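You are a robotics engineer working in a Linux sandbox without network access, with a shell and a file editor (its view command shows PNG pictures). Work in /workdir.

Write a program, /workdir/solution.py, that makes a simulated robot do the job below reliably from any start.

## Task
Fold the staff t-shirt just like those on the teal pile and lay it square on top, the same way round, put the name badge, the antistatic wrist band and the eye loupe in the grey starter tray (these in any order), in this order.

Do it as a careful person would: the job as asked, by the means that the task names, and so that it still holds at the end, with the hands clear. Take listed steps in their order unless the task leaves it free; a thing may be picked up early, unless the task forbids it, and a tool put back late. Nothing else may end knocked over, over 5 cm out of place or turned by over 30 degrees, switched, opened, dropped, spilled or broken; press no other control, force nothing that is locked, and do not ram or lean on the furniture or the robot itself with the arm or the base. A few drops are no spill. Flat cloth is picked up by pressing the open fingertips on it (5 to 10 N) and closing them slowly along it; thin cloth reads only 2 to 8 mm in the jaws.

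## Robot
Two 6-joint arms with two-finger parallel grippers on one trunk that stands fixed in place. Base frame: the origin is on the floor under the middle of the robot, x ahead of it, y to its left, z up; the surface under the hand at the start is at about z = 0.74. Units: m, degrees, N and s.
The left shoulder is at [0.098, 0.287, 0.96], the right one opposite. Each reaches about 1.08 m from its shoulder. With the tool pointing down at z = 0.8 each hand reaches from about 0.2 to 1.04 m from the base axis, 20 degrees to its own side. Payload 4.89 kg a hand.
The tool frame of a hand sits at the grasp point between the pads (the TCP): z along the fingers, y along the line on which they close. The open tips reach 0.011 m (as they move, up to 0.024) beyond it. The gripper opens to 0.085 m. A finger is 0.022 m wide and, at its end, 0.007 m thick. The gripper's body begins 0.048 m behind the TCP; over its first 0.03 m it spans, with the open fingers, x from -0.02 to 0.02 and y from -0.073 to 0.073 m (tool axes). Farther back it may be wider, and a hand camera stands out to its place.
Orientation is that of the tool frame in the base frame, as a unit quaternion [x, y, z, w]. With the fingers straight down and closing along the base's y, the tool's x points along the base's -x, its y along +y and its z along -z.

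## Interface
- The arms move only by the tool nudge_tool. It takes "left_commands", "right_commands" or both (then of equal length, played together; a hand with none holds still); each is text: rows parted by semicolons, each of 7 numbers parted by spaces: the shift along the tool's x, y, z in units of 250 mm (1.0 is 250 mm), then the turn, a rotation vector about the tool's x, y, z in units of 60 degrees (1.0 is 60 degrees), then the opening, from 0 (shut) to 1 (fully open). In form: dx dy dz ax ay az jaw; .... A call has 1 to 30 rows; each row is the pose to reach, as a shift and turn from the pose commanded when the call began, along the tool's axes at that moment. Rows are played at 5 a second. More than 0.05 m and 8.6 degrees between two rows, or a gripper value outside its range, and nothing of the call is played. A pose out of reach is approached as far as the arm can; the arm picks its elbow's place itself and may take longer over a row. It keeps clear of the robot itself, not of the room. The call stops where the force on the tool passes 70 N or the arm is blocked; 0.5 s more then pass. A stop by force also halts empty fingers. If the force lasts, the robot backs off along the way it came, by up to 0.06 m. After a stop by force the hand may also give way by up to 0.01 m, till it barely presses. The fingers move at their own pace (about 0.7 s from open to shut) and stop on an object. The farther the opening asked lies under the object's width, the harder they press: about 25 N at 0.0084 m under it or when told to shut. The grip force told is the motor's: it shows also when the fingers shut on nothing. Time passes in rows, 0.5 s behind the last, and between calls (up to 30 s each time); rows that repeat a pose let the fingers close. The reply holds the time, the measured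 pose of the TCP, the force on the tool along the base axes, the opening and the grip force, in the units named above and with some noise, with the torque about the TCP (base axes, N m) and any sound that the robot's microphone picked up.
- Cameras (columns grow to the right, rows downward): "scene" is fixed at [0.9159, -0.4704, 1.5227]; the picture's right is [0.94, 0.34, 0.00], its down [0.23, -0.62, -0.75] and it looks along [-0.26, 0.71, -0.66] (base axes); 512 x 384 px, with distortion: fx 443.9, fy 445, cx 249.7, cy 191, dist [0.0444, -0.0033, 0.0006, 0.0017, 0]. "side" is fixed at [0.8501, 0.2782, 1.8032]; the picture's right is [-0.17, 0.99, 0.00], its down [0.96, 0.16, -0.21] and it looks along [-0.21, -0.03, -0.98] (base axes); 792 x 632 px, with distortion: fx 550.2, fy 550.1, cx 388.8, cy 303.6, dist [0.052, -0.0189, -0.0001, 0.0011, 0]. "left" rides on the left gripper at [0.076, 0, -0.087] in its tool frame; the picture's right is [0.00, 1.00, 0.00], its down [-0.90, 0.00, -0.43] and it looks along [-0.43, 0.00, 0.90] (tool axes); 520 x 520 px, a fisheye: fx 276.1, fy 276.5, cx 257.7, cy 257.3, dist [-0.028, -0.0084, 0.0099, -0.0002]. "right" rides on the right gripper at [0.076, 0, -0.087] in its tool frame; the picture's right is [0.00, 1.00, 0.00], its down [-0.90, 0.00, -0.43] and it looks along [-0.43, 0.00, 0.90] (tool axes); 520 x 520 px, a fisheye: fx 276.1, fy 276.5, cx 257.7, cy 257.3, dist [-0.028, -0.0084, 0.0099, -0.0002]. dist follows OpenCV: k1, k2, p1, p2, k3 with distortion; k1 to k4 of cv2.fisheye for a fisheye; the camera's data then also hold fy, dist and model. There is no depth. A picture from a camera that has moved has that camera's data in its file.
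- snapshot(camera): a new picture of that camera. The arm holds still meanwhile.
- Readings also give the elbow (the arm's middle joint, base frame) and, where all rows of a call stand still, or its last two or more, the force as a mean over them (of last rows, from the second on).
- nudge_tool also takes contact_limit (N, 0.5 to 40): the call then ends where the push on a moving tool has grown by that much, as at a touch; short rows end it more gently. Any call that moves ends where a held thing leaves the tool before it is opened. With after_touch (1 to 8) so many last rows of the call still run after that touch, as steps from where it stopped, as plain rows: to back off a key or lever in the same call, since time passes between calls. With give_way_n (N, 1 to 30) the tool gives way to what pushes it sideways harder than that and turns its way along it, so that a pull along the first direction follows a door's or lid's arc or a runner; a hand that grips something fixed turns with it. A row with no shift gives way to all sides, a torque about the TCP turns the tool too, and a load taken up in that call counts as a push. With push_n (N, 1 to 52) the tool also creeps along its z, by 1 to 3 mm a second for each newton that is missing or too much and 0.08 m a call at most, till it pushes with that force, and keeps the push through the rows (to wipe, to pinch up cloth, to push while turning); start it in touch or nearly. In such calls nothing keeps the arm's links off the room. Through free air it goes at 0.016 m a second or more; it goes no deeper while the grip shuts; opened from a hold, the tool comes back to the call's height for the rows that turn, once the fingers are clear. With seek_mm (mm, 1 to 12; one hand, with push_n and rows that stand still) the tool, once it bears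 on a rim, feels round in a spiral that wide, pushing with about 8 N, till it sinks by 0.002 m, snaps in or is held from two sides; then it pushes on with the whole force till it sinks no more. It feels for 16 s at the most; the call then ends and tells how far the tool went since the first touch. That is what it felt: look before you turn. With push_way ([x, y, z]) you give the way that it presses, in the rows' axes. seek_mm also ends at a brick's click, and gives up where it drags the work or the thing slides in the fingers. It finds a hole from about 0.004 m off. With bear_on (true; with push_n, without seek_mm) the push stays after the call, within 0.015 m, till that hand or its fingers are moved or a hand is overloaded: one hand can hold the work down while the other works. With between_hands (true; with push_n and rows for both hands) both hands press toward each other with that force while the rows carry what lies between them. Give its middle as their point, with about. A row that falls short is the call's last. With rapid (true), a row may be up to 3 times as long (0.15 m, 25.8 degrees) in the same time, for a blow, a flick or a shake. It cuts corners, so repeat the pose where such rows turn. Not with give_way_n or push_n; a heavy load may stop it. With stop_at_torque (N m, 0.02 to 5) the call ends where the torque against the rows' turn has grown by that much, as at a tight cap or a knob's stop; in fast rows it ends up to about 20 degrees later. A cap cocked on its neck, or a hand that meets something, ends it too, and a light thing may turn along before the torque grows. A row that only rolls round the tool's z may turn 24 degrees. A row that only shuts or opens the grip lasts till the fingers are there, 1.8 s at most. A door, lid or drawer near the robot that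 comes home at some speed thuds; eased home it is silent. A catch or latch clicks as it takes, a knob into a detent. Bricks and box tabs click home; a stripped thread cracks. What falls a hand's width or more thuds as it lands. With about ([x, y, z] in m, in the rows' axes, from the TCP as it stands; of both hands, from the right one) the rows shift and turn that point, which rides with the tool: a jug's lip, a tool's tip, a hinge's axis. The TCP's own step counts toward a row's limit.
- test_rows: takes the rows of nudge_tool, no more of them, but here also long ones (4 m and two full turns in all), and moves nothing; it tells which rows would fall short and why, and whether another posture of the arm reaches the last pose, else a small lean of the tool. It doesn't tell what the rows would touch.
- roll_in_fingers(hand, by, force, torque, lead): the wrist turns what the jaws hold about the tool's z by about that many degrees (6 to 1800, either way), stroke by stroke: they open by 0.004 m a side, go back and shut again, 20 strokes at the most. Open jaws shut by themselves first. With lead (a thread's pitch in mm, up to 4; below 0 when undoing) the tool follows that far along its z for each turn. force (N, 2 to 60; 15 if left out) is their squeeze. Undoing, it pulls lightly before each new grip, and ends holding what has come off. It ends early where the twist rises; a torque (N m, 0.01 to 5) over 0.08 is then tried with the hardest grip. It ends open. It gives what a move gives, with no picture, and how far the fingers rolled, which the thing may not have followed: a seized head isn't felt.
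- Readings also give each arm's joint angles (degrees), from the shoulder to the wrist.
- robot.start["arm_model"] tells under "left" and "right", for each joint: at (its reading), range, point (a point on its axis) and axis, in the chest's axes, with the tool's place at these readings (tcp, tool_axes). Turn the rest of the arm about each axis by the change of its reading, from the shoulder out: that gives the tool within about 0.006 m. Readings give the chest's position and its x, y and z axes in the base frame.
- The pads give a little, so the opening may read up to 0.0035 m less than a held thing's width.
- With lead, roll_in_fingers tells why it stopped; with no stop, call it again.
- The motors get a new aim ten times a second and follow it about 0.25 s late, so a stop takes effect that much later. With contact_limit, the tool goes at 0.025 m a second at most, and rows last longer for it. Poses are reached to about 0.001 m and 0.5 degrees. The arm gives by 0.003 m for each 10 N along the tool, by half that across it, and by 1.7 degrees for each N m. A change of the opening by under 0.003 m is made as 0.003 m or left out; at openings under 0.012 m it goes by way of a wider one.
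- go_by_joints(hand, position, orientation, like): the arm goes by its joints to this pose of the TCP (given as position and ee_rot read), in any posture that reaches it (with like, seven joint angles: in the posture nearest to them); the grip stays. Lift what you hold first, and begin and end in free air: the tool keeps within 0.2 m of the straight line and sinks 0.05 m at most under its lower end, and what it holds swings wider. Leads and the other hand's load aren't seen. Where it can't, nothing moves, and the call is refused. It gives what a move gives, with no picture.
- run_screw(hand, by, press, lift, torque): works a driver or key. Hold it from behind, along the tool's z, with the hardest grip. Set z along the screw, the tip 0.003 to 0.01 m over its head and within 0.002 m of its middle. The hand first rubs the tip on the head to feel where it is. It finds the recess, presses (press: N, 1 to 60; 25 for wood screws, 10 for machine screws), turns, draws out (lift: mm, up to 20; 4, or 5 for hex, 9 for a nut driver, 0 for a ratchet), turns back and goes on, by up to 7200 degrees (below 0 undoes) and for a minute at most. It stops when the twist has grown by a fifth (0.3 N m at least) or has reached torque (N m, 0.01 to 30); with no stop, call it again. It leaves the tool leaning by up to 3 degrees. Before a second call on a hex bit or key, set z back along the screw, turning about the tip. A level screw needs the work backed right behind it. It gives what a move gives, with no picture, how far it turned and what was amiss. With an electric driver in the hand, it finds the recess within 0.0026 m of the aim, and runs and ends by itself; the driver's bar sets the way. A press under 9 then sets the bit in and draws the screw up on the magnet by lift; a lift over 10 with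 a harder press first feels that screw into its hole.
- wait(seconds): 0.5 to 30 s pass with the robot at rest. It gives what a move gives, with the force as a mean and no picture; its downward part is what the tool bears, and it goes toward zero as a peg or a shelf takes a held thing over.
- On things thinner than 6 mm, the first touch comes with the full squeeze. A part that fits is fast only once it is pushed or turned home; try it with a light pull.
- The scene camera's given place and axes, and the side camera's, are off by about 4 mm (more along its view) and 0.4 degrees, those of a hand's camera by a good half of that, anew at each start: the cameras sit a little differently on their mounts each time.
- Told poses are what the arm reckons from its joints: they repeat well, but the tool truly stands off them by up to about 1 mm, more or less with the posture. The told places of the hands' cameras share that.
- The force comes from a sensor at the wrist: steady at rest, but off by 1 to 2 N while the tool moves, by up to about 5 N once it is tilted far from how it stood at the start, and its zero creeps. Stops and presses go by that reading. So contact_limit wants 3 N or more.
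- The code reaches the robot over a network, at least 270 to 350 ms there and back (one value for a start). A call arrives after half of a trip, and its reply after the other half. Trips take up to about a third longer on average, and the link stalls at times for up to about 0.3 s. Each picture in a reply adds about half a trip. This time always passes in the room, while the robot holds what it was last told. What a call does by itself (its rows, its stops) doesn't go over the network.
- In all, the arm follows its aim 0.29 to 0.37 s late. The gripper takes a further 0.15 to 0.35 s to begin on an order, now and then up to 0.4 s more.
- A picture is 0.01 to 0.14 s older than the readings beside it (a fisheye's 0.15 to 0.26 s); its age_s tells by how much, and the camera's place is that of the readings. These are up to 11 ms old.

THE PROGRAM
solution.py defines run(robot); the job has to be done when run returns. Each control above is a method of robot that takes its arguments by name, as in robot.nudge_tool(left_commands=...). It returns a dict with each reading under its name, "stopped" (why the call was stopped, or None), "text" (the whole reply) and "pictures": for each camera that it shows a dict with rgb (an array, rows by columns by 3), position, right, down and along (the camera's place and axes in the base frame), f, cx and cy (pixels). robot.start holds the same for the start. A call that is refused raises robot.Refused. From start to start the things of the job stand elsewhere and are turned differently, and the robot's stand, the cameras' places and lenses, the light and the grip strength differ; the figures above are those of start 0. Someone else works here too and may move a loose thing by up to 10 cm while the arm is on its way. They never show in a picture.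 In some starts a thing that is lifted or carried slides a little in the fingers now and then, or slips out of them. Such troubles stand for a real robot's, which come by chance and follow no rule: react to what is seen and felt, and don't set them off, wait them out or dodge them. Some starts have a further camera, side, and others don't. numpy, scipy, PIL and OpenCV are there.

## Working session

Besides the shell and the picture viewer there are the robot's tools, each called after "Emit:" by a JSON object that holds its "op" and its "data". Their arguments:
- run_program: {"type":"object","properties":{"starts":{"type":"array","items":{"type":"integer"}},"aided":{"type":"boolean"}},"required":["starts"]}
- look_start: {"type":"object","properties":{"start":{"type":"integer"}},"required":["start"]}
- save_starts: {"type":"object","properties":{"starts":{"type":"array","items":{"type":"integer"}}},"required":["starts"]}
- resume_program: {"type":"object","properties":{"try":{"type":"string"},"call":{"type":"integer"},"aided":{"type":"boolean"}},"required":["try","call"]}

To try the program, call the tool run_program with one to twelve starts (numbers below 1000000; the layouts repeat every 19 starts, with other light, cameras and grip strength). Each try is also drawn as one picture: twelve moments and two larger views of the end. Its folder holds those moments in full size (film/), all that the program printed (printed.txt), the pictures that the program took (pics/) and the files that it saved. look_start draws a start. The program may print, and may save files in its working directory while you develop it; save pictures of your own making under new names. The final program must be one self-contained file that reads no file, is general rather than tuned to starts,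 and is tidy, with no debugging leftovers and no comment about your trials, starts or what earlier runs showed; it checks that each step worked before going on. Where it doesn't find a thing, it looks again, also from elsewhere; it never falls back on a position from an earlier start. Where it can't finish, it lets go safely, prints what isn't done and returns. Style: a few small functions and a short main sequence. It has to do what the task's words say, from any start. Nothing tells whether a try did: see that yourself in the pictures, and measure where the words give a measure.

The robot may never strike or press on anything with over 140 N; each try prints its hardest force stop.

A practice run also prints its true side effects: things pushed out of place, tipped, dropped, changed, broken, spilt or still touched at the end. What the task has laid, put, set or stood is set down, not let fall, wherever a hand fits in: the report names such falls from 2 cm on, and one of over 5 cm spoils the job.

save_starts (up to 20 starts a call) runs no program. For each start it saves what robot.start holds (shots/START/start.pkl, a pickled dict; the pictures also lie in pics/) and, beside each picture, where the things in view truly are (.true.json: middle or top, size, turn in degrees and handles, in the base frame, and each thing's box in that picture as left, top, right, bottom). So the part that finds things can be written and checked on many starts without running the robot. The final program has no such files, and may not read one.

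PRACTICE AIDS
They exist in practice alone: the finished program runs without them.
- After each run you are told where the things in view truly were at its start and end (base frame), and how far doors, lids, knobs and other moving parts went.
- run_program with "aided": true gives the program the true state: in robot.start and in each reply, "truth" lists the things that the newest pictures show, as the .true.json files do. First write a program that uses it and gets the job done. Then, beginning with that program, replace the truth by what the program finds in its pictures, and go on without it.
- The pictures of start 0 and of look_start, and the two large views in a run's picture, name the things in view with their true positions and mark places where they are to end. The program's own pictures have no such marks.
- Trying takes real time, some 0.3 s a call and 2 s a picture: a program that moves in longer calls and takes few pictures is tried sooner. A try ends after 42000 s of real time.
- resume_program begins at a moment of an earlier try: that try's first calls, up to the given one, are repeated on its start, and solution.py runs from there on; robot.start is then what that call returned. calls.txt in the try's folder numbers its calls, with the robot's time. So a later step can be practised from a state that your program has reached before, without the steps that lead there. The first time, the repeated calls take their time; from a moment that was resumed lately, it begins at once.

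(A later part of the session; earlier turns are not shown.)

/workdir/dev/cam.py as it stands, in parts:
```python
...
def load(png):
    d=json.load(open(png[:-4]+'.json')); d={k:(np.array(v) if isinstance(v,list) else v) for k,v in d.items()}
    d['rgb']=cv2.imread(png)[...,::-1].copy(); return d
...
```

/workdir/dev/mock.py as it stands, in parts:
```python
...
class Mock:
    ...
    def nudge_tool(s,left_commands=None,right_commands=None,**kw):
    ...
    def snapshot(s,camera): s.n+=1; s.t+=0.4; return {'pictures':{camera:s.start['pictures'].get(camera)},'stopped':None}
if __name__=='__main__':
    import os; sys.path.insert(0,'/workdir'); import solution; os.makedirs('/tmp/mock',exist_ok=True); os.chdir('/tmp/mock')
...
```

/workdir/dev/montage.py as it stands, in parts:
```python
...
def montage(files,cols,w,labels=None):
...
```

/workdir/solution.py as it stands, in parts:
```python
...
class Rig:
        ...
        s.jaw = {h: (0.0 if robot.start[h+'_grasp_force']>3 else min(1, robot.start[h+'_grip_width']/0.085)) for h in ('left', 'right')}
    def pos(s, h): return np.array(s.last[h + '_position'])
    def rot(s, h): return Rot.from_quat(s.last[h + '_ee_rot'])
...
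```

```bash
cd /workdir; mkdir -p src; cat > src/a_head.py <<'E'
"""Fold the staff t-shirt onto its pile, then put the three small things in the starter tray."""
import cv2
import numpy as np
from scipy import ndimage
from scipy.spatial.transform import Rotation, Slerp
import time, pickle  # DBG

TABLE = 0.74          # height of the bench top
CELL = 0.002          # pixel size of the top views
SIDE = {'left': 1, 'right': -1}
TIP = 0.024           # how far the shut fingertips reach beyond the TCP

# Half of the flat shirt's outline: (distance from its middle line, distance below the collar's tips).
NECK, COLLAR, SHOULDER = (0.077, 0.0), (0.090, 0.015), (0.207, 0.075)
CUFF_TOP, CUFF_LOW, ARMPIT, HEM = (0.357, 0.186), (0.281, 0.305), (0.235, 0.287), (0.235, 0.665)


class Trouble(Exception):
    """A step did not have the result that it should have."""


def unit(v):
    return np.asarray(v, float) / (np.linalg.norm(v) + 1e-12)


def heading(v):
    return np.degrees(np.arctan2(v[1], v[0]))


def ray(degrees):
    return np.array([np.cos(np.radians(degrees)), np.sin(np.radians(degrees))])


def wrap(degrees, period=360):
    return (degrees + period / 2) % period - period / 2


def above(xy, height):
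    return np.array([xy[0], xy[1], TABLE + height])


E
cat > src/b_arm.py <<'E'
# ---------------------------------------------------------------- arms

def tool(yaw=0.0, tilt=0.0, toward=0.0):
    """Fingers down, turned by yaw (0: closing along y), then tipped by tilt toward a heading."""
    axis = np.append(ray(toward - 90), 0)
    return Rotation.from_rotvec(axis * tilt, degrees=True) * Rotation.from_euler('z', yaw, degrees=True) \
        * Rotation.from_quat([0, 1, 0, 0])


def bearing(hand, p):
    return heading([p[0] - 0.06, p[1] - 0.42 * SIDE[hand]])


def fits(hand, p, rot):
    """Whether the arm reaches this pose and keeps within the robot's own width on the wall's side."""
    root = np.array([0.06, 0.42 * SIDE[hand], 0.96])
    z = rot.apply([0, 0, 1])
    wrist = p - 0.242 * z - root
    swing = heading(wrist) + SIDE[hand] * np.degrees(np.arcsin(min(1, 0.134 / np.hypot(*wrist[:2]))))
    ahead, across = np.append(ray(swing), 0), np.append(ray(swing + 90), 0)
    link = unit(np.cross(z, across))
    out, up = (wrist - 0.1 * link) @ ahead, (wrist - 0.1 * link)[2]
    span = np.hypot(out, up)
    if not 0.25 < span < 0.795:
        return False
    elbow = 0.425 * np.cos(np.arctan2(up, out) + np.arccos((span ** 2 + 0.027) / (0.85 * span)))
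    roll = np.degrees(np.arctan2(rot.apply([1, 0, 0]) @ np.cross(link, z), -rot.apply([1, 0, 0]) @ link))
    return abs(roll) < 165 and root[1] + max(out * ahead[1], elbow * ahead[1]) < 0.485


def reaching(hand, p, yaw, least=0):
    """The most upright tool orientation with this yaw in which the hand gets to p."""
    p = np.asarray(p, float)
    for tilt in range(least, 91, 3):
        if fits(hand, p, tool(yaw, tilt, bearing(hand, p))):
            return tool(yaw, tilt, bearing(hand, p))
    return tool(yaw, 65 if p[2] < 1.0 else 85, bearing(hand, p))


def pinching(hand, p, closing, yaw_near=0):
    """(yaw, orientation) that closes along this heading with both tips level, or None if out of reach."""
    first = yaw_near + wrap(closing - 90 - yaw_near, 180)
    for tilt in range(0, 61, 3):
        for yaw in (first, first - np.copysign(180, first)):
            for sign in (1, -1) if tilt <= 33 else (-1,):    # beyond that the camera has to be on top
                if fits(hand, p, tool(yaw, sign * tilt, yaw)):
                    return yaw, tool(yaw, sign * tilt, yaw)
    return None


class Arms:
    """The robot's two hands, moved along straight legs given in the base frame."""

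    def __init__(self, robot):
        self.robot, self.state = robot, robot.start
        self.jaw = {hand: min(1.0, self.width(hand) / 0.085) for hand in SIDE}
        self.jaw = {hand: 0.0 if self.state[hand + '_grasp_force'] > 3 else self.jaw[hand] for hand in SIDE}  # DBG
        self.yaw = {hand: 0.0 for hand in SIDE}

    def place(self, hand):
        return np.array(self.state[hand + '_position'])

    def rot(self, hand):
        return Rotation.from_quat(self.state[hand + '_ee_rot'])

    def width(self, hand):
        return self.state[hand + '_grip_width']

    def picture(self, camera):
        return self.robot.snapshot(camera=camera)['pictures'][camera]

    def play(self, paths, **options):
        """Play lists of (position, orientation, opening), one per hand; returns why it stopped, if it did."""
        for first in range(0, len(next(iter(paths.values()))), 30):
            commands = {}
            for hand, path in paths.items():
                back = self.rot(hand).inv()
                rows = [[*back.apply(p - self.place(hand)) / 0.25, *(back * rot).as_rotvec(degrees=True) / 60, jaw]
                        for p, rot, jaw in path[first:first + 30]]
                commands[hand + '_commands'] = '; '.join(' '.join('%.5f' % v for v in row) for row in rows)
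                self.jaw[hand] = rows[-1][-1]
            self.state = self.robot.nudge_tool(**commands, **options)
            trace(self, options)  # DBG
            if self.state['stopped']:
                return self.state['stopped']
        return None

    def go(self, *legs, **options):
        """Each leg gives per hand a dict of at, yaw or rot, and jaw; and perhaps its step or rows."""
        hands = [hand for hand in SIDE if any(hand in leg for leg in legs)]
        paths = {hand: [(self.place(hand), self.rot(hand), self.jaw[hand])] for hand in hands}
        for leg in legs:
            goals, rows = {}, leg.get('rows', 1)
            for hand in hands:
                aim, (p, rot, jaw) = leg.get(hand, {}), paths[hand][-1]
                self.yaw[hand] = aim.get('yaw', self.yaw[hand])
                at = np.array(aim.get('at', p), float)
                turned = aim['rot'] if 'rot' in aim else reaching(hand, at, self.yaw[hand]) if 'at' in aim else rot
                goals[hand] = at, turned, aim.get('jaw', jaw)
                rows = max(rows, np.linalg.norm(at - p) / leg.get('step', 0.047),
                           np.degrees((rot.inv() * turned).magnitude()) / 8)
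            for hand, (at, turned, jaw) in goals.items():
                p, rot, _ = paths[hand][-1]
                between = Slerp([0, 1], Rotation.concatenate([rot, turned]))
                paths[hand] += [(p + (at - p) * t, between(t), jaw)
                                for t in np.linspace(0, 1, int(np.ceil(rows)) + 1)[1:]]
        stopped = self.play({hand: path[1:] for hand, path in paths.items()}, **options)
        if stopped and 'contact_limit' not in options:
            raise Trouble(stopped)
        return stopped


E
cat > src/c_see.py <<'E'
# ---------------------------------------------------------------- seeing

def project(picture, points):
    """Pixels of base-frame points in a hand camera's fisheye picture."""
    d = points - picture['position']
    x, y, z = d @ picture['right'], d @ picture['down'], d @ picture['along']
    r = np.hypot(x, y) + 1e-9
    t = np.arctan2(r, z)
    scale = t * np.polyval([*picture['dist'][::-1], 1], t * t) / r
    return picture['cx'] + picture['f'] * x * scale, picture['cy'] + picture['fy'] * y * scale


class View:
    """A picture laid on a level plane: rows run along x and columns along y."""

    def __init__(self, picture, height=0.004, low=(0.1, -1.0), high=(1.35, 0.62), cell=CELL):
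        self.picture, self.low, self.cell = picture, np.array(low), cell
        self.xy = np.stack(np.meshgrid(*[np.arange(a, b, cell) for a, b in zip(low, high)], indexing='ij'), -1)
        u, v = project(picture, np.dstack([self.xy, np.full(self.xy.shape[:2], TABLE + height)]))
        rgb = cv2.GaussianBlur(picture['rgb'].astype(np.float32), (0, 0), 0.6)
        self.rgb = cv2.remap(rgb, u.astype(np.float32), v.astype(np.float32), cv2.INTER_LINEAR) + 2
        du, dv = (u - picture['cx']) / picture['f'], (v - picture['cy']) / picture['fy']
        self.seen = (np.hypot(du, dv) < 1.02) & (u > 2) & (u < rgb.shape[1] - 3) & (v > 2) \
            & ((dv < 0.1) | (dv < 0.45) & (np.abs(du) < 0.3))
        self.tone = self.rgb / bench_colour(picture)

    def index(self, xy):
        return np.moveaxis((np.asarray(xy) - self.low) / self.cell, -1, 0)

    def sample(self, image, xy):
        return ndimage.map_coordinates(image.astype(np.float32), self.index(xy), order=1, mode='nearest')

    def teal(self):
        red, green, blue = np.moveaxis(self.tone, -1, 0)
        return self.seen & (blue > 1.3 * red) & (blue > 1.04 * green) & (blue < 1.6 * green) & (green > 1.12 * red)

    def cloth(self, without=None):
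        """The largest teal patch, with its print and its folds' shadows filled in."""
        mask = self.teal() if without is None else self.teal() & ~without
        mask = ndimage.binary_fill_holes(morph(mask, cv2.MORPH_CLOSE, 2))
        return largest(morph(mask, cv2.MORPH_OPEN, 2))

    def lettering(self, cloth):
        """Points of the white and of the yellow line of the print."""
        red, _, blue = np.moveaxis(self.tone, -1, 0)
        inside = morph(cloth, cv2.MORPH_ERODE, 5)
        bright = inside & (red > 1.9 * np.median(red[cloth]))
        return self.xy[bright & (blue > 0.95 * red)], self.xy[bright & (blue < 0.75 * red)]


def bench_colour(picture):
    """The colour of the bright, unclipped, cream parts of a picture: its white balance and exposure."""
    rgb = cv2.blur(picture['rgb'], (5, 5))[::4, ::4].reshape(-1, 3).astype(float) + 2
    red, green, blue = rgb.T
    cream = (rgb.max(1) < 252) & (red > 0.85 * green) & (red < 1.22 * green) & (blue < 0.97 * green) & (green > 60)
    if cream.sum() < 50:
        return np.array([200.0, 190.0, 160.0])
    return np.median(rgb[cream & (green >= np.median(green[cream]))], axis=0)


def morph(mask, operation, radius):
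    disc = cv2.getStructuringElement(cv2.MORPH_ELLIPSE, (2 * radius + 1,) * 2)
    return cv2.morphologyEx(mask.astype(np.uint8), operation, disc) > 0


def largest(mask):
    labels, count = ndimage.label(mask)
    return labels == 1 + np.argmax(np.bincount(labels.ravel())[1:]) if count else mask


def depth_inside(view, mask):
    """Signed distance to a mask's outline, positive inside."""
    return (ndimage.distance_transform_edt(mask) - ndimage.distance_transform_edt(~mask) - (mask - 0.5)) * view.cell


class Frame:
    """Where a shirt lies: the point between its collar's tips, and the heading from there to its hem."""

    def __init__(self, origin, down):
        self.origin, self.down = np.array(origin, float), down
        self.axes = np.array([ray(down - 90), ray(down)])

    def world(self, uv):
        return self.origin + np.asarray(uv) @ self.axes

    def local(self, xy):
        return (np.asarray(xy) - self.origin) @ self.axes.T


def mirrored(uv):
    return -uv[0], uv[1]


def match_outline(view, cloth, blind, corners, guess, shift, turn):
    """Fit a stretch of the shirt's outline to the cloth's; returns its Frame and the mean miss."""
    points, depths = [], []
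    for a, b in zip(np.array(corners[:-1]), np.array(corners[1:])):
        inward = unit([a[1] - b[1], b[0] - a[0]])
        for t in np.linspace(0, 1, int(np.linalg.norm(b - a) / 0.012) + 3)[1:-1]:
            points += [a + (b - a) * t + inward * depth for depth in (-0.008, 0.008)]
            depths += [-0.008, 0.008]
    middle = np.mean(points, axis=0)
    points, depth = np.array(points) - middle, np.where(blind, np.nan, depth_inside(view, cloth))
    centre, down, step = guess.world(middle), guess.down, 0.012
    while step > 0.0005:
        grid = np.arange(-shift, shift + 1e-6, step)
        centres = centre + np.stack(np.meshgrid(grid, grid), -1).reshape(-1, 1, 2)
        trials = []
        for angle in down + np.arange(-turn, turn + 1e-6, step * 250):
            rows, columns = np.rint(view.index(centres + Frame((0, 0), angle).world(points))).astype(int)
            found = depth[rows.clip(0, depth.shape[0] - 1), columns.clip(0, depth.shape[1] - 1)]
            miss = np.nan_to_num(np.minimum(np.abs(found - depths), 0.02), nan=0.008).mean(1)
            trials.append((miss.min(), angle, *centres[miss.argmin(), 0]))
        miss, down, *centre = min(trials)
        shift, turn, step = step, step * 250, step / 3
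    return Frame(centre - Frame((0, 0), down).world(middle), down), miss


E
cat > src/dbg.py <<'E'
# DBG-BEGIN
QUIET = False
T0 = time.time()
COUNT = [0]
CALLS = [0]
def log(*a):
    if not QUIET:
        print(*[np.round(x, 3).tolist() if isinstance(x, (np.ndarray, float, np.floating)) else x for x in a], flush=True)
def trace(arms, options):
    s = arms.state
    line = '   t=%.1f/%.0f ' % (s['time_s'], time.time() - T0) + ' '.join('%s%s f%s w%.1f' % (h[0], np.round(s[h + '_position'], 3).tolist(), s[h + '_ft_force'], s[h + '_grip_width'] * 1000) for h in SIDE) + ' %s %s' % (options or '', (s['stopped'] or '')[:120])
    for t in s.get('truth') or []:
        if 'own_corners' in t:
            line += '\n        own %s neck %s open %s top %s' % (t['own_corners'], t['neck'], t['lies_open'], t['top_z'])
    if not QUIET:
        open('trace.txt', 'a').write(line + '\n')
def show(tag, view, mask=None, lines=(), points=()):
    im = np.clip(view.rgb - 2, 0, 255).astype(np.uint8)[..., ::-1].copy()
    im[~view.seen] //= 2
    if mask is not None:
        im[mask & ~ndimage.binary_erosion(mask)] = (0, 255, 255)
    px = lambda xy: np.rint(np.moveaxis(view.index(xy), 0, -1)[..., ::-1]).astype(np.int32)
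    for line in lines:
        cv2.polylines(im, [px(np.array(line))], False, (0, 0, 255), 1)
    for p in points:
        cv2.circle(im, tuple(int(v) for v in px(np.array(p[:2]))), 3, (255, 0, 255), -1)
    COUNT[0] += 1
    cv2.imwrite('v%02d_%s.png' % (COUNT[0], tag), im[::-1, ::-1])
OUTLINE = [(0, 0.02), NECK, COLLAR, SHOULDER, CUFF_TOP, CUFF_LOW, ARMPIT, HEM]
OUTLINE = OUTLINE + [(-u, v) for u, v in OUTLINE[::-1]]
# DBG-END


E
cat > dev/build.py <<'E'
import sys,re
def build(parts,final=False,out='/workdir/solution.py'):
    s=''.join(open('/workdir/src/'+p+'.py').read() for p in parts)
    if final:
        s=re.sub(r'# DBG-BEGIN.*?# DBG-END\n\n\n','',s,flags=re.S)
        s=''.join(l for l in s.splitlines(True) if not l.rstrip().endswith('# DBG'))
    open(out,'w').write(s.rstrip()+'\n')
if __name__=='__main__':
    a=sys.argv[1:]; final='--final' in a; a=[x for x in a if x!='--final']; build(['a_head','dbg']+a,final)
E
python3 dev/build.py b_arm c_see; cd dev; mkdir -p /tmp/t; cat > t1.py <<'E'
import sys,os,glob; sys.path.insert(0,'/workdir'); from solution import *; import cam, kin; from montage import montage
os.chdir('/tmp/t'); os.system('rm -f *.png')
# check fits() against the numeric model
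rng=np.random.default_rng(0)
for h in SIDE:
  for k in range(6):
    p=np.array([rng.uniform(.4,.9),rng.uniform(-.4,.2),rng.uniform(.77,1.3)]); yaw=rng.uniform(-100,100); r=reaching(h,p,yaw)
    q,e,pts=kin.ik(h,p,r); print(h,p.round(2),round(yaw),np.degrees(np.arccos(-r.apply([0,0,1])[2])).round(),fits(h,p,r),q.round(),round(e,3))
for s,f in((0,'021'),(2,'020'),(4,'020')):
    v=View(cam.load(f'/workdir/runs/005_start{s}/pics/{f}_left.png')); pile=v.xy[...,1]<-0.47; c=v.cloth(pile)
    x0={0:.425,2:.225,4:.325}[s]; t=time.time()
    part=[mirrored(SHOULDER),mirrored(COLLAR),mirrored(NECK),(0,0.02),NECK,COLLAR,SHOULDER,CUFF_TOP,CUFF_LOW,ARMPIT,(0.235,0.35)]
    fr,m=match_outline(v,c,pile|~v.seen,part,Frame((x0+0.37,-0.35),142),0.12,24); print(fr.origin,fr.down,m,time.time()-t,[len(a) for a in v.lettering(c)])
    show('d',v,c,[fr.world(part)])
for s in(0,2,4):
    v=View(cam.load(sorted(glob.glob(f'/workdir/runs/005_start{s}/pics/*_right.png'))[-1])); show('e',v,v.cloth(v.xy[...,1]<-0.47))
cv2.imwrite('/tmp/m.jpg',montage(sorted(glob.glob('v*.png')),3,666))
E
python3 t1.py
```

```text
left [ 0.72 -0.24  0.79] -97 9.0 True [ 36.  71.   0.  32. 111.  89. -60.] 0.0
left [0.81 0.15 1.09] 46 0.0 True [10. 44.  0. 35. 80. 90. 56.] 0.0
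left [0.67 0.16 1.2 ] -99 nan True [ 11.  24.   0.  52.  76.  90. -88.] 0.0
left [ 0.83 -0.38  1.16] -65 85.0 False [ 37.  91.   0.   2. 157.  81. -20.] 0.276
left [ 0.83 -0.08  0.93] -15 9.0 True [24. 63.  0. 28. 99. 89.  9.] 0.0
left [ 0.41 -0.33  1.13] 29 6.0 True [55. 47.  0. 27. 80. 89. 84.] 0.0
right [ 0.71 -0.17  1.3 ] 96 9.0 True [  9.  28.   0.  34.  70.  88. -87.] 0.0
right [ 0.74 -0.01  1.13] -22 3.0 True [21. 44.  0. 31. 77. 89. 43.] 0.0
right [0.47 0.03 1.05] -38 0.0 True [ 35.  15.   0.  87. 102.  90.  73.] 0.0
right [0.64 0.13 1.27] -28 21.0 True [33. 36.  0. 31. 88. 86. 62.] 0.0
right [ 0.69 -0.21  1.08] -32 0.0 True [ 7. 22.  0. 73. 94. 90. 40.] 0.0
right [0.6  0.13 0.89] 25 0.0 True [ 36.  43.   0.  67. 110.  90.  11.] 0.0
[ 0.80325794 -0.34471923] 141.66666666666666 0.003614730809683399 0.06692290306091309 [866, 745]
[ 0.63541765 -0.40355082] 138.0 0.005470329150491788 0.0543212890625 [516, 350]
[ 0.72510633 -0.34747224] 141.0 0.004033271915389305 0.06388378143310547 [546, 517]/workdir/dev/t1.py:8: RuntimeWarning: invalid value encountered in arccos
  q,e,pts=kin.ik(h,p,r); print(h,p.round(2),round(yaw),np.degrees(np.arccos(-r.apply([0,0,1])[2])).round(),fits(h,p,r),q.round(),round(e,3))
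```

View /tmp/m.jpg

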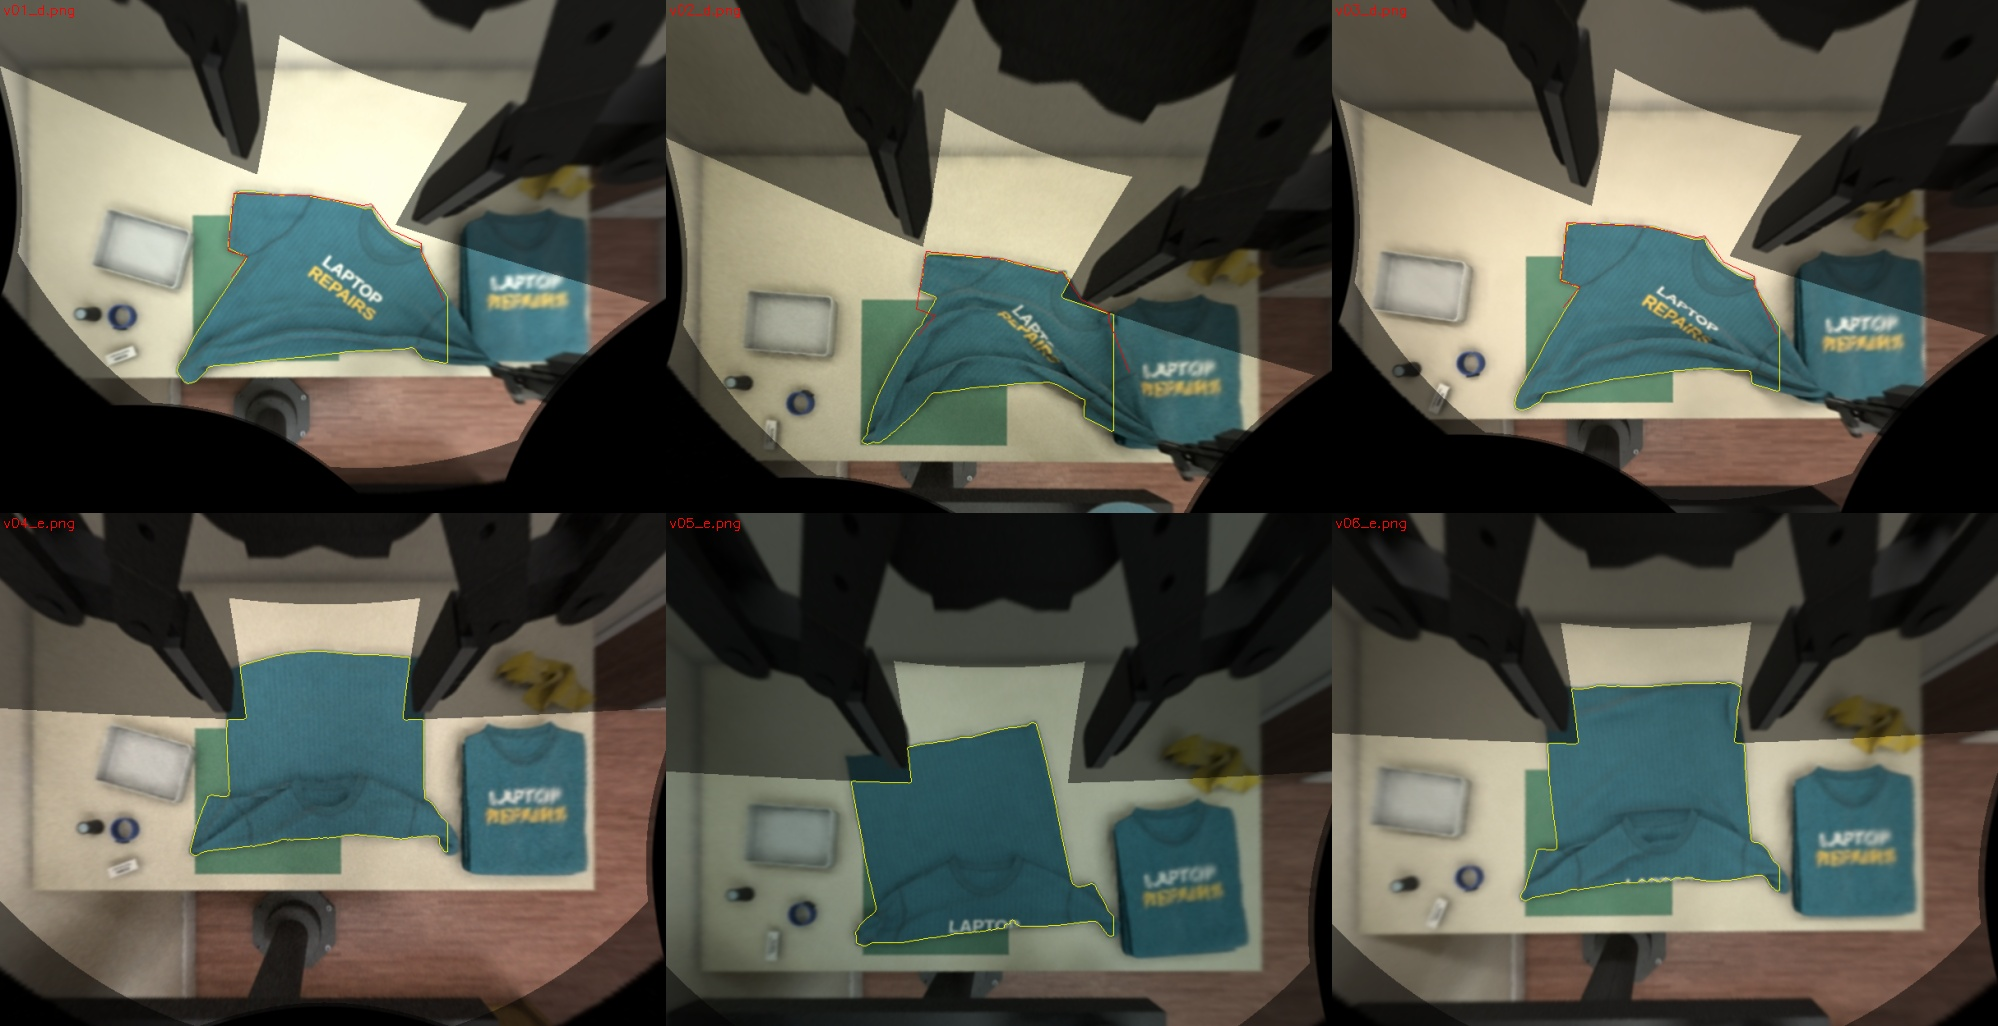

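```bash
cd /workdir; ls; ls src dev runs; cat src/a_head.py src/dbg.py src/b_arm.py
```

```text
dev
pics
runs
shots
solution.py
src
start0
dev:
base0.py
base1.py
build.py
cam.py
kin.py
mock.py
montage.py
t1.py

runs:
002_start1
003_start0
004_start0
005_start0
005_start2
005_start4

src:
a_head.py
b_arm.py
c_see.py
dbg.py
"""Fold the staff t-shirt onto its pile, then put the three small things in the starter tray."""
import cv2
import numpy as np
from scipy import ndimage
from scipy.spatial.transform import Rotation, Slerp
import time, pickle  # DBG

TABLE = 0.74          # height of the bench top
CELL = 0.002          # pixel size of the top views
SIDE = {'left': 1, 'right': -1}
TIP = 0.024           # how far the shut fingertips reach beyond the TCP

# Half of the flat shirt's outline: (distance from its middle line, distance below the collar's tips).
NECK, COLLAR, SHOULDER = (0.077, 0.0), (0.090, 0.015), (0.207, 0.075)
CUFF_TOP, CUFF_LOW, ARMPIT, HEM = (0.357, 0.186), (0.281, 0.305), (0.235, 0.287), (0.235, 0.665)


class Trouble(Exception):
    """A step did not have the result that it should have."""


def unit(v):
    return np.asarray(v, float) / (np.linalg.norm(v) + 1e-12)


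def heading(v):
    return np.degrees(np.arctan2(v[1], v[0]))


def ray(degrees):
    return np.array([np.cos(np.radians(degrees)), np.sin(np.radians(degrees))])


def wrap(degrees, period=360):
    return (degrees + period / 2) % period - period / 2


def above(xy, height):
    return np.array([xy[0], xy[1], TABLE + height])


# DBG-BEGIN
QUIET = False
T0 = time.time()
COUNT = [0]
CALLS = [0]
def log(*a):
    if not QUIET:
        print(*[np.round(x, 3).tolist() if isinstance(x, (np.ndarray, float, np.floating)) else x for x in a], flush=True)
def trace(arms, options):
    s = arms.state
    line = '   t=%.1f/%.0f ' % (s['time_s'], time.time() - T0) + ' '.join('%s%s f%s w%.1f' % (h[0], np.round(s[h + '_position'], 3).tolist(), s[h + '_ft_force'], s[h + '_grip_width'] * 1000) for h in SIDE) + ' %s %s' % (options or '', (s['stopped'] or '')[:120])
    for t in s.get('truth') or []:
        if 'own_corners' in t:
            line += '\n        own %s neck %s open %s top %s' % (t['own_corners'], t['neck'], t['lies_open'], t['top_z'])
    if not QUIET:
        open('trace.txt', 'a').write(line + '\n')
def show(tag, view, mask=None, lines=(), points=()):
    im = np.clip(view.rgb - 2, 0, 255).astype(np.uint8)[..., ::-1].copy()
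    im[~view.seen] //= 2
    if mask is not None:
        im[mask & ~ndimage.binary_erosion(mask)] = (0, 255, 255)
    px = lambda xy: np.rint(np.moveaxis(view.index(xy), 0, -1)[..., ::-1]).astype(np.int32)
    for line in lines:
        cv2.polylines(im, [px(np.array(line))], False, (0, 0, 255), 1)
    for p in points:
        cv2.circle(im, tuple(int(v) for v in px(np.array(p[:2]))), 3, (255, 0, 255), -1)
    COUNT[0] += 1
    cv2.imwrite('v%02d_%s.png' % (COUNT[0], tag), im[::-1, ::-1])
OUTLINE = [(0, 0.02), NECK, COLLAR, SHOULDER, CUFF_TOP, CUFF_LOW, ARMPIT, HEM]
OUTLINE = OUTLINE + [(-u, v) for u, v in OUTLINE[::-1]]
# DBG-END


# ---------------------------------------------------------------- arms

def tool(yaw=0.0, tilt=0.0, toward=0.0):
    """Fingers down, turned by yaw (0: closing along y), then tipped by tilt toward a heading."""
    axis = np.append(ray(toward - 90), 0)
    return Rotation.from_rotvec(axis * tilt, degrees=True) * Rotation.from_euler('z', yaw, degrees=True) \
        * Rotation.from_quat([0, 1, 0, 0])


def bearing(hand, p):
    return heading([p[0] - 0.06, p[1] - 0.42 * SIDE[hand]])


def fits(hand, p, rot):
    """Whether the arm reaches this pose and keeps within the robot's own width on the wall's side."""
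    root = np.array([0.06, 0.42 * SIDE[hand], 0.96])
    z = rot.apply([0, 0, 1])
    wrist = p - 0.242 * z - root
    swing = heading(wrist) + SIDE[hand] * np.degrees(np.arcsin(min(1, 0.134 / np.hypot(*wrist[:2]))))
    ahead, across = np.append(ray(swing), 0), np.append(ray(swing + 90), 0)
    link = unit(np.cross(z, across))
    out, up = (wrist - 0.1 * link) @ ahead, (wrist - 0.1 * link)[2]
    span = np.hypot(out, up)
    if not 0.25 < span < 0.795:
        return False
    elbow = 0.425 * np.cos(np.arctan2(up, out) + np.arccos((span ** 2 + 0.027) / (0.85 * span)))
    roll = np.degrees(np.arctan2(rot.apply([1, 0, 0]) @ np.cross(link, z), -rot.apply([1, 0, 0]) @ link))
    return abs(roll) < 165 and root[1] + max(out * ahead[1], elbow * ahead[1]) < 0.485


def reaching(hand, p, yaw, least=0):
    """The most upright tool orientation with this yaw in which the hand gets to p."""
    p = np.asarray(p, float)
    for tilt in range(least, 91, 3):
        if fits(hand, p, tool(yaw, tilt, bearing(hand, p))):
            return tool(yaw, tilt, bearing(hand, p))
    return tool(yaw, 65 if p[2] < 1.0 else 85, bearing(hand, p))


def pinching(hand, p, closing, yaw_near=0):
    """(yaw, orientation) that closes along this heading with both tips level, or None if out of reach."""
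    first = yaw_near + wrap(closing - 90 - yaw_near, 180)
    for tilt in range(0, 61, 3):
        for yaw in (first, first - np.copysign(180, first)):
            for sign in (1, -1) if tilt <= 33 else (-1,):    # beyond that the camera has to be on top
                if fits(hand, p, tool(yaw, sign * tilt, yaw)):
                    return yaw, tool(yaw, sign * tilt, yaw)
    return None


class Arms:
    """The robot's two hands, moved along straight legs given in the base frame."""

    def __init__(self, robot):
        self.robot, self.state = robot, robot.start
        self.jaw = {hand: min(1.0, self.width(hand) / 0.085) for hand in SIDE}
        self.jaw = {hand: 0.0 if self.state[hand + '_grasp_force'] > 3 else self.jaw[hand] for hand in SIDE}  # DBG
        self.yaw = {hand: 0.0 for hand in SIDE}

    def place(self, hand):
        return np.array(self.state[hand + '_position'])

    def rot(self, hand):
        return Rotation.from_quat(self.state[hand + '_ee_rot'])

    def width(self, hand):
        return self.state[hand + '_grip_width']

    def picture(self, camera):
        return self.robot.snapshot(camera=camera)['pictures'][camera]

    def play(self, paths, **options):
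        """Play lists of (position, orientation, opening), one per hand; returns why it stopped, if it did."""
        for first in range(0, len(next(iter(paths.values()))), 30):
            commands = {}
            for hand, path in paths.items():
                back = self.rot(hand).inv()
                rows = [[*back.apply(p - self.place(hand)) / 0.25, *(back * rot).as_rotvec(degrees=True) / 60, jaw]
                        for p, rot, jaw in path[first:first + 30]]
                commands[hand + '_commands'] = '; '.join(' '.join('%.5f' % v for v in row) for row in rows)
                self.jaw[hand] = rows[-1][-1]
            self.state = self.robot.nudge_tool(**commands, **options)
            trace(self, options)  # DBG
            if self.state['stopped']:
                return self.state['stopped']
        return None

    def go(self, *legs, **options):
        """Each leg gives per hand a dict of at, yaw or rot, and jaw; and perhaps its step or rows."""
        hands = [hand for hand in SIDE if any(hand in leg for leg in legs)]
        paths = {hand: [(self.place(hand), self.rot(hand), self.jaw[hand])] for hand in hands}
        for leg in legs:
            goals, rows = {}, leg.get('rows', 1)
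            for hand in hands:
                aim, (p, rot, jaw) = leg.get(hand, {}), paths[hand][-1]
                self.yaw[hand] = aim.get('yaw', self.yaw[hand])
                at = np.array(aim.get('at', p), float)
                turned = aim['rot'] if 'rot' in aim else reaching(hand, at, self.yaw[hand]) if 'at' in aim else rot
                goals[hand] = at, turned, aim.get('jaw', jaw)
                rows = max(rows, np.linalg.norm(at - p) / leg.get('step', 0.047),
                           np.degrees((rot.inv() * turned).magnitude()) / 8)
            for hand, (at, turned, jaw) in goals.items():
                p, rot, _ = paths[hand][-1]
                between = Slerp([0, 1], Rotation.concatenate([rot, turned]))
                paths[hand] += [(p + (at - p) * t, between(t), jaw)
                                for t in np.linspace(0, 1, int(np.ceil(rows)) + 1)[1:]]
        stopped = self.play({hand: path[1:] for hand, path in paths.items()}, **options)
        if stopped and 'contact_limit' not in options:
            raise Trouble(stopped)
        return stopped
```

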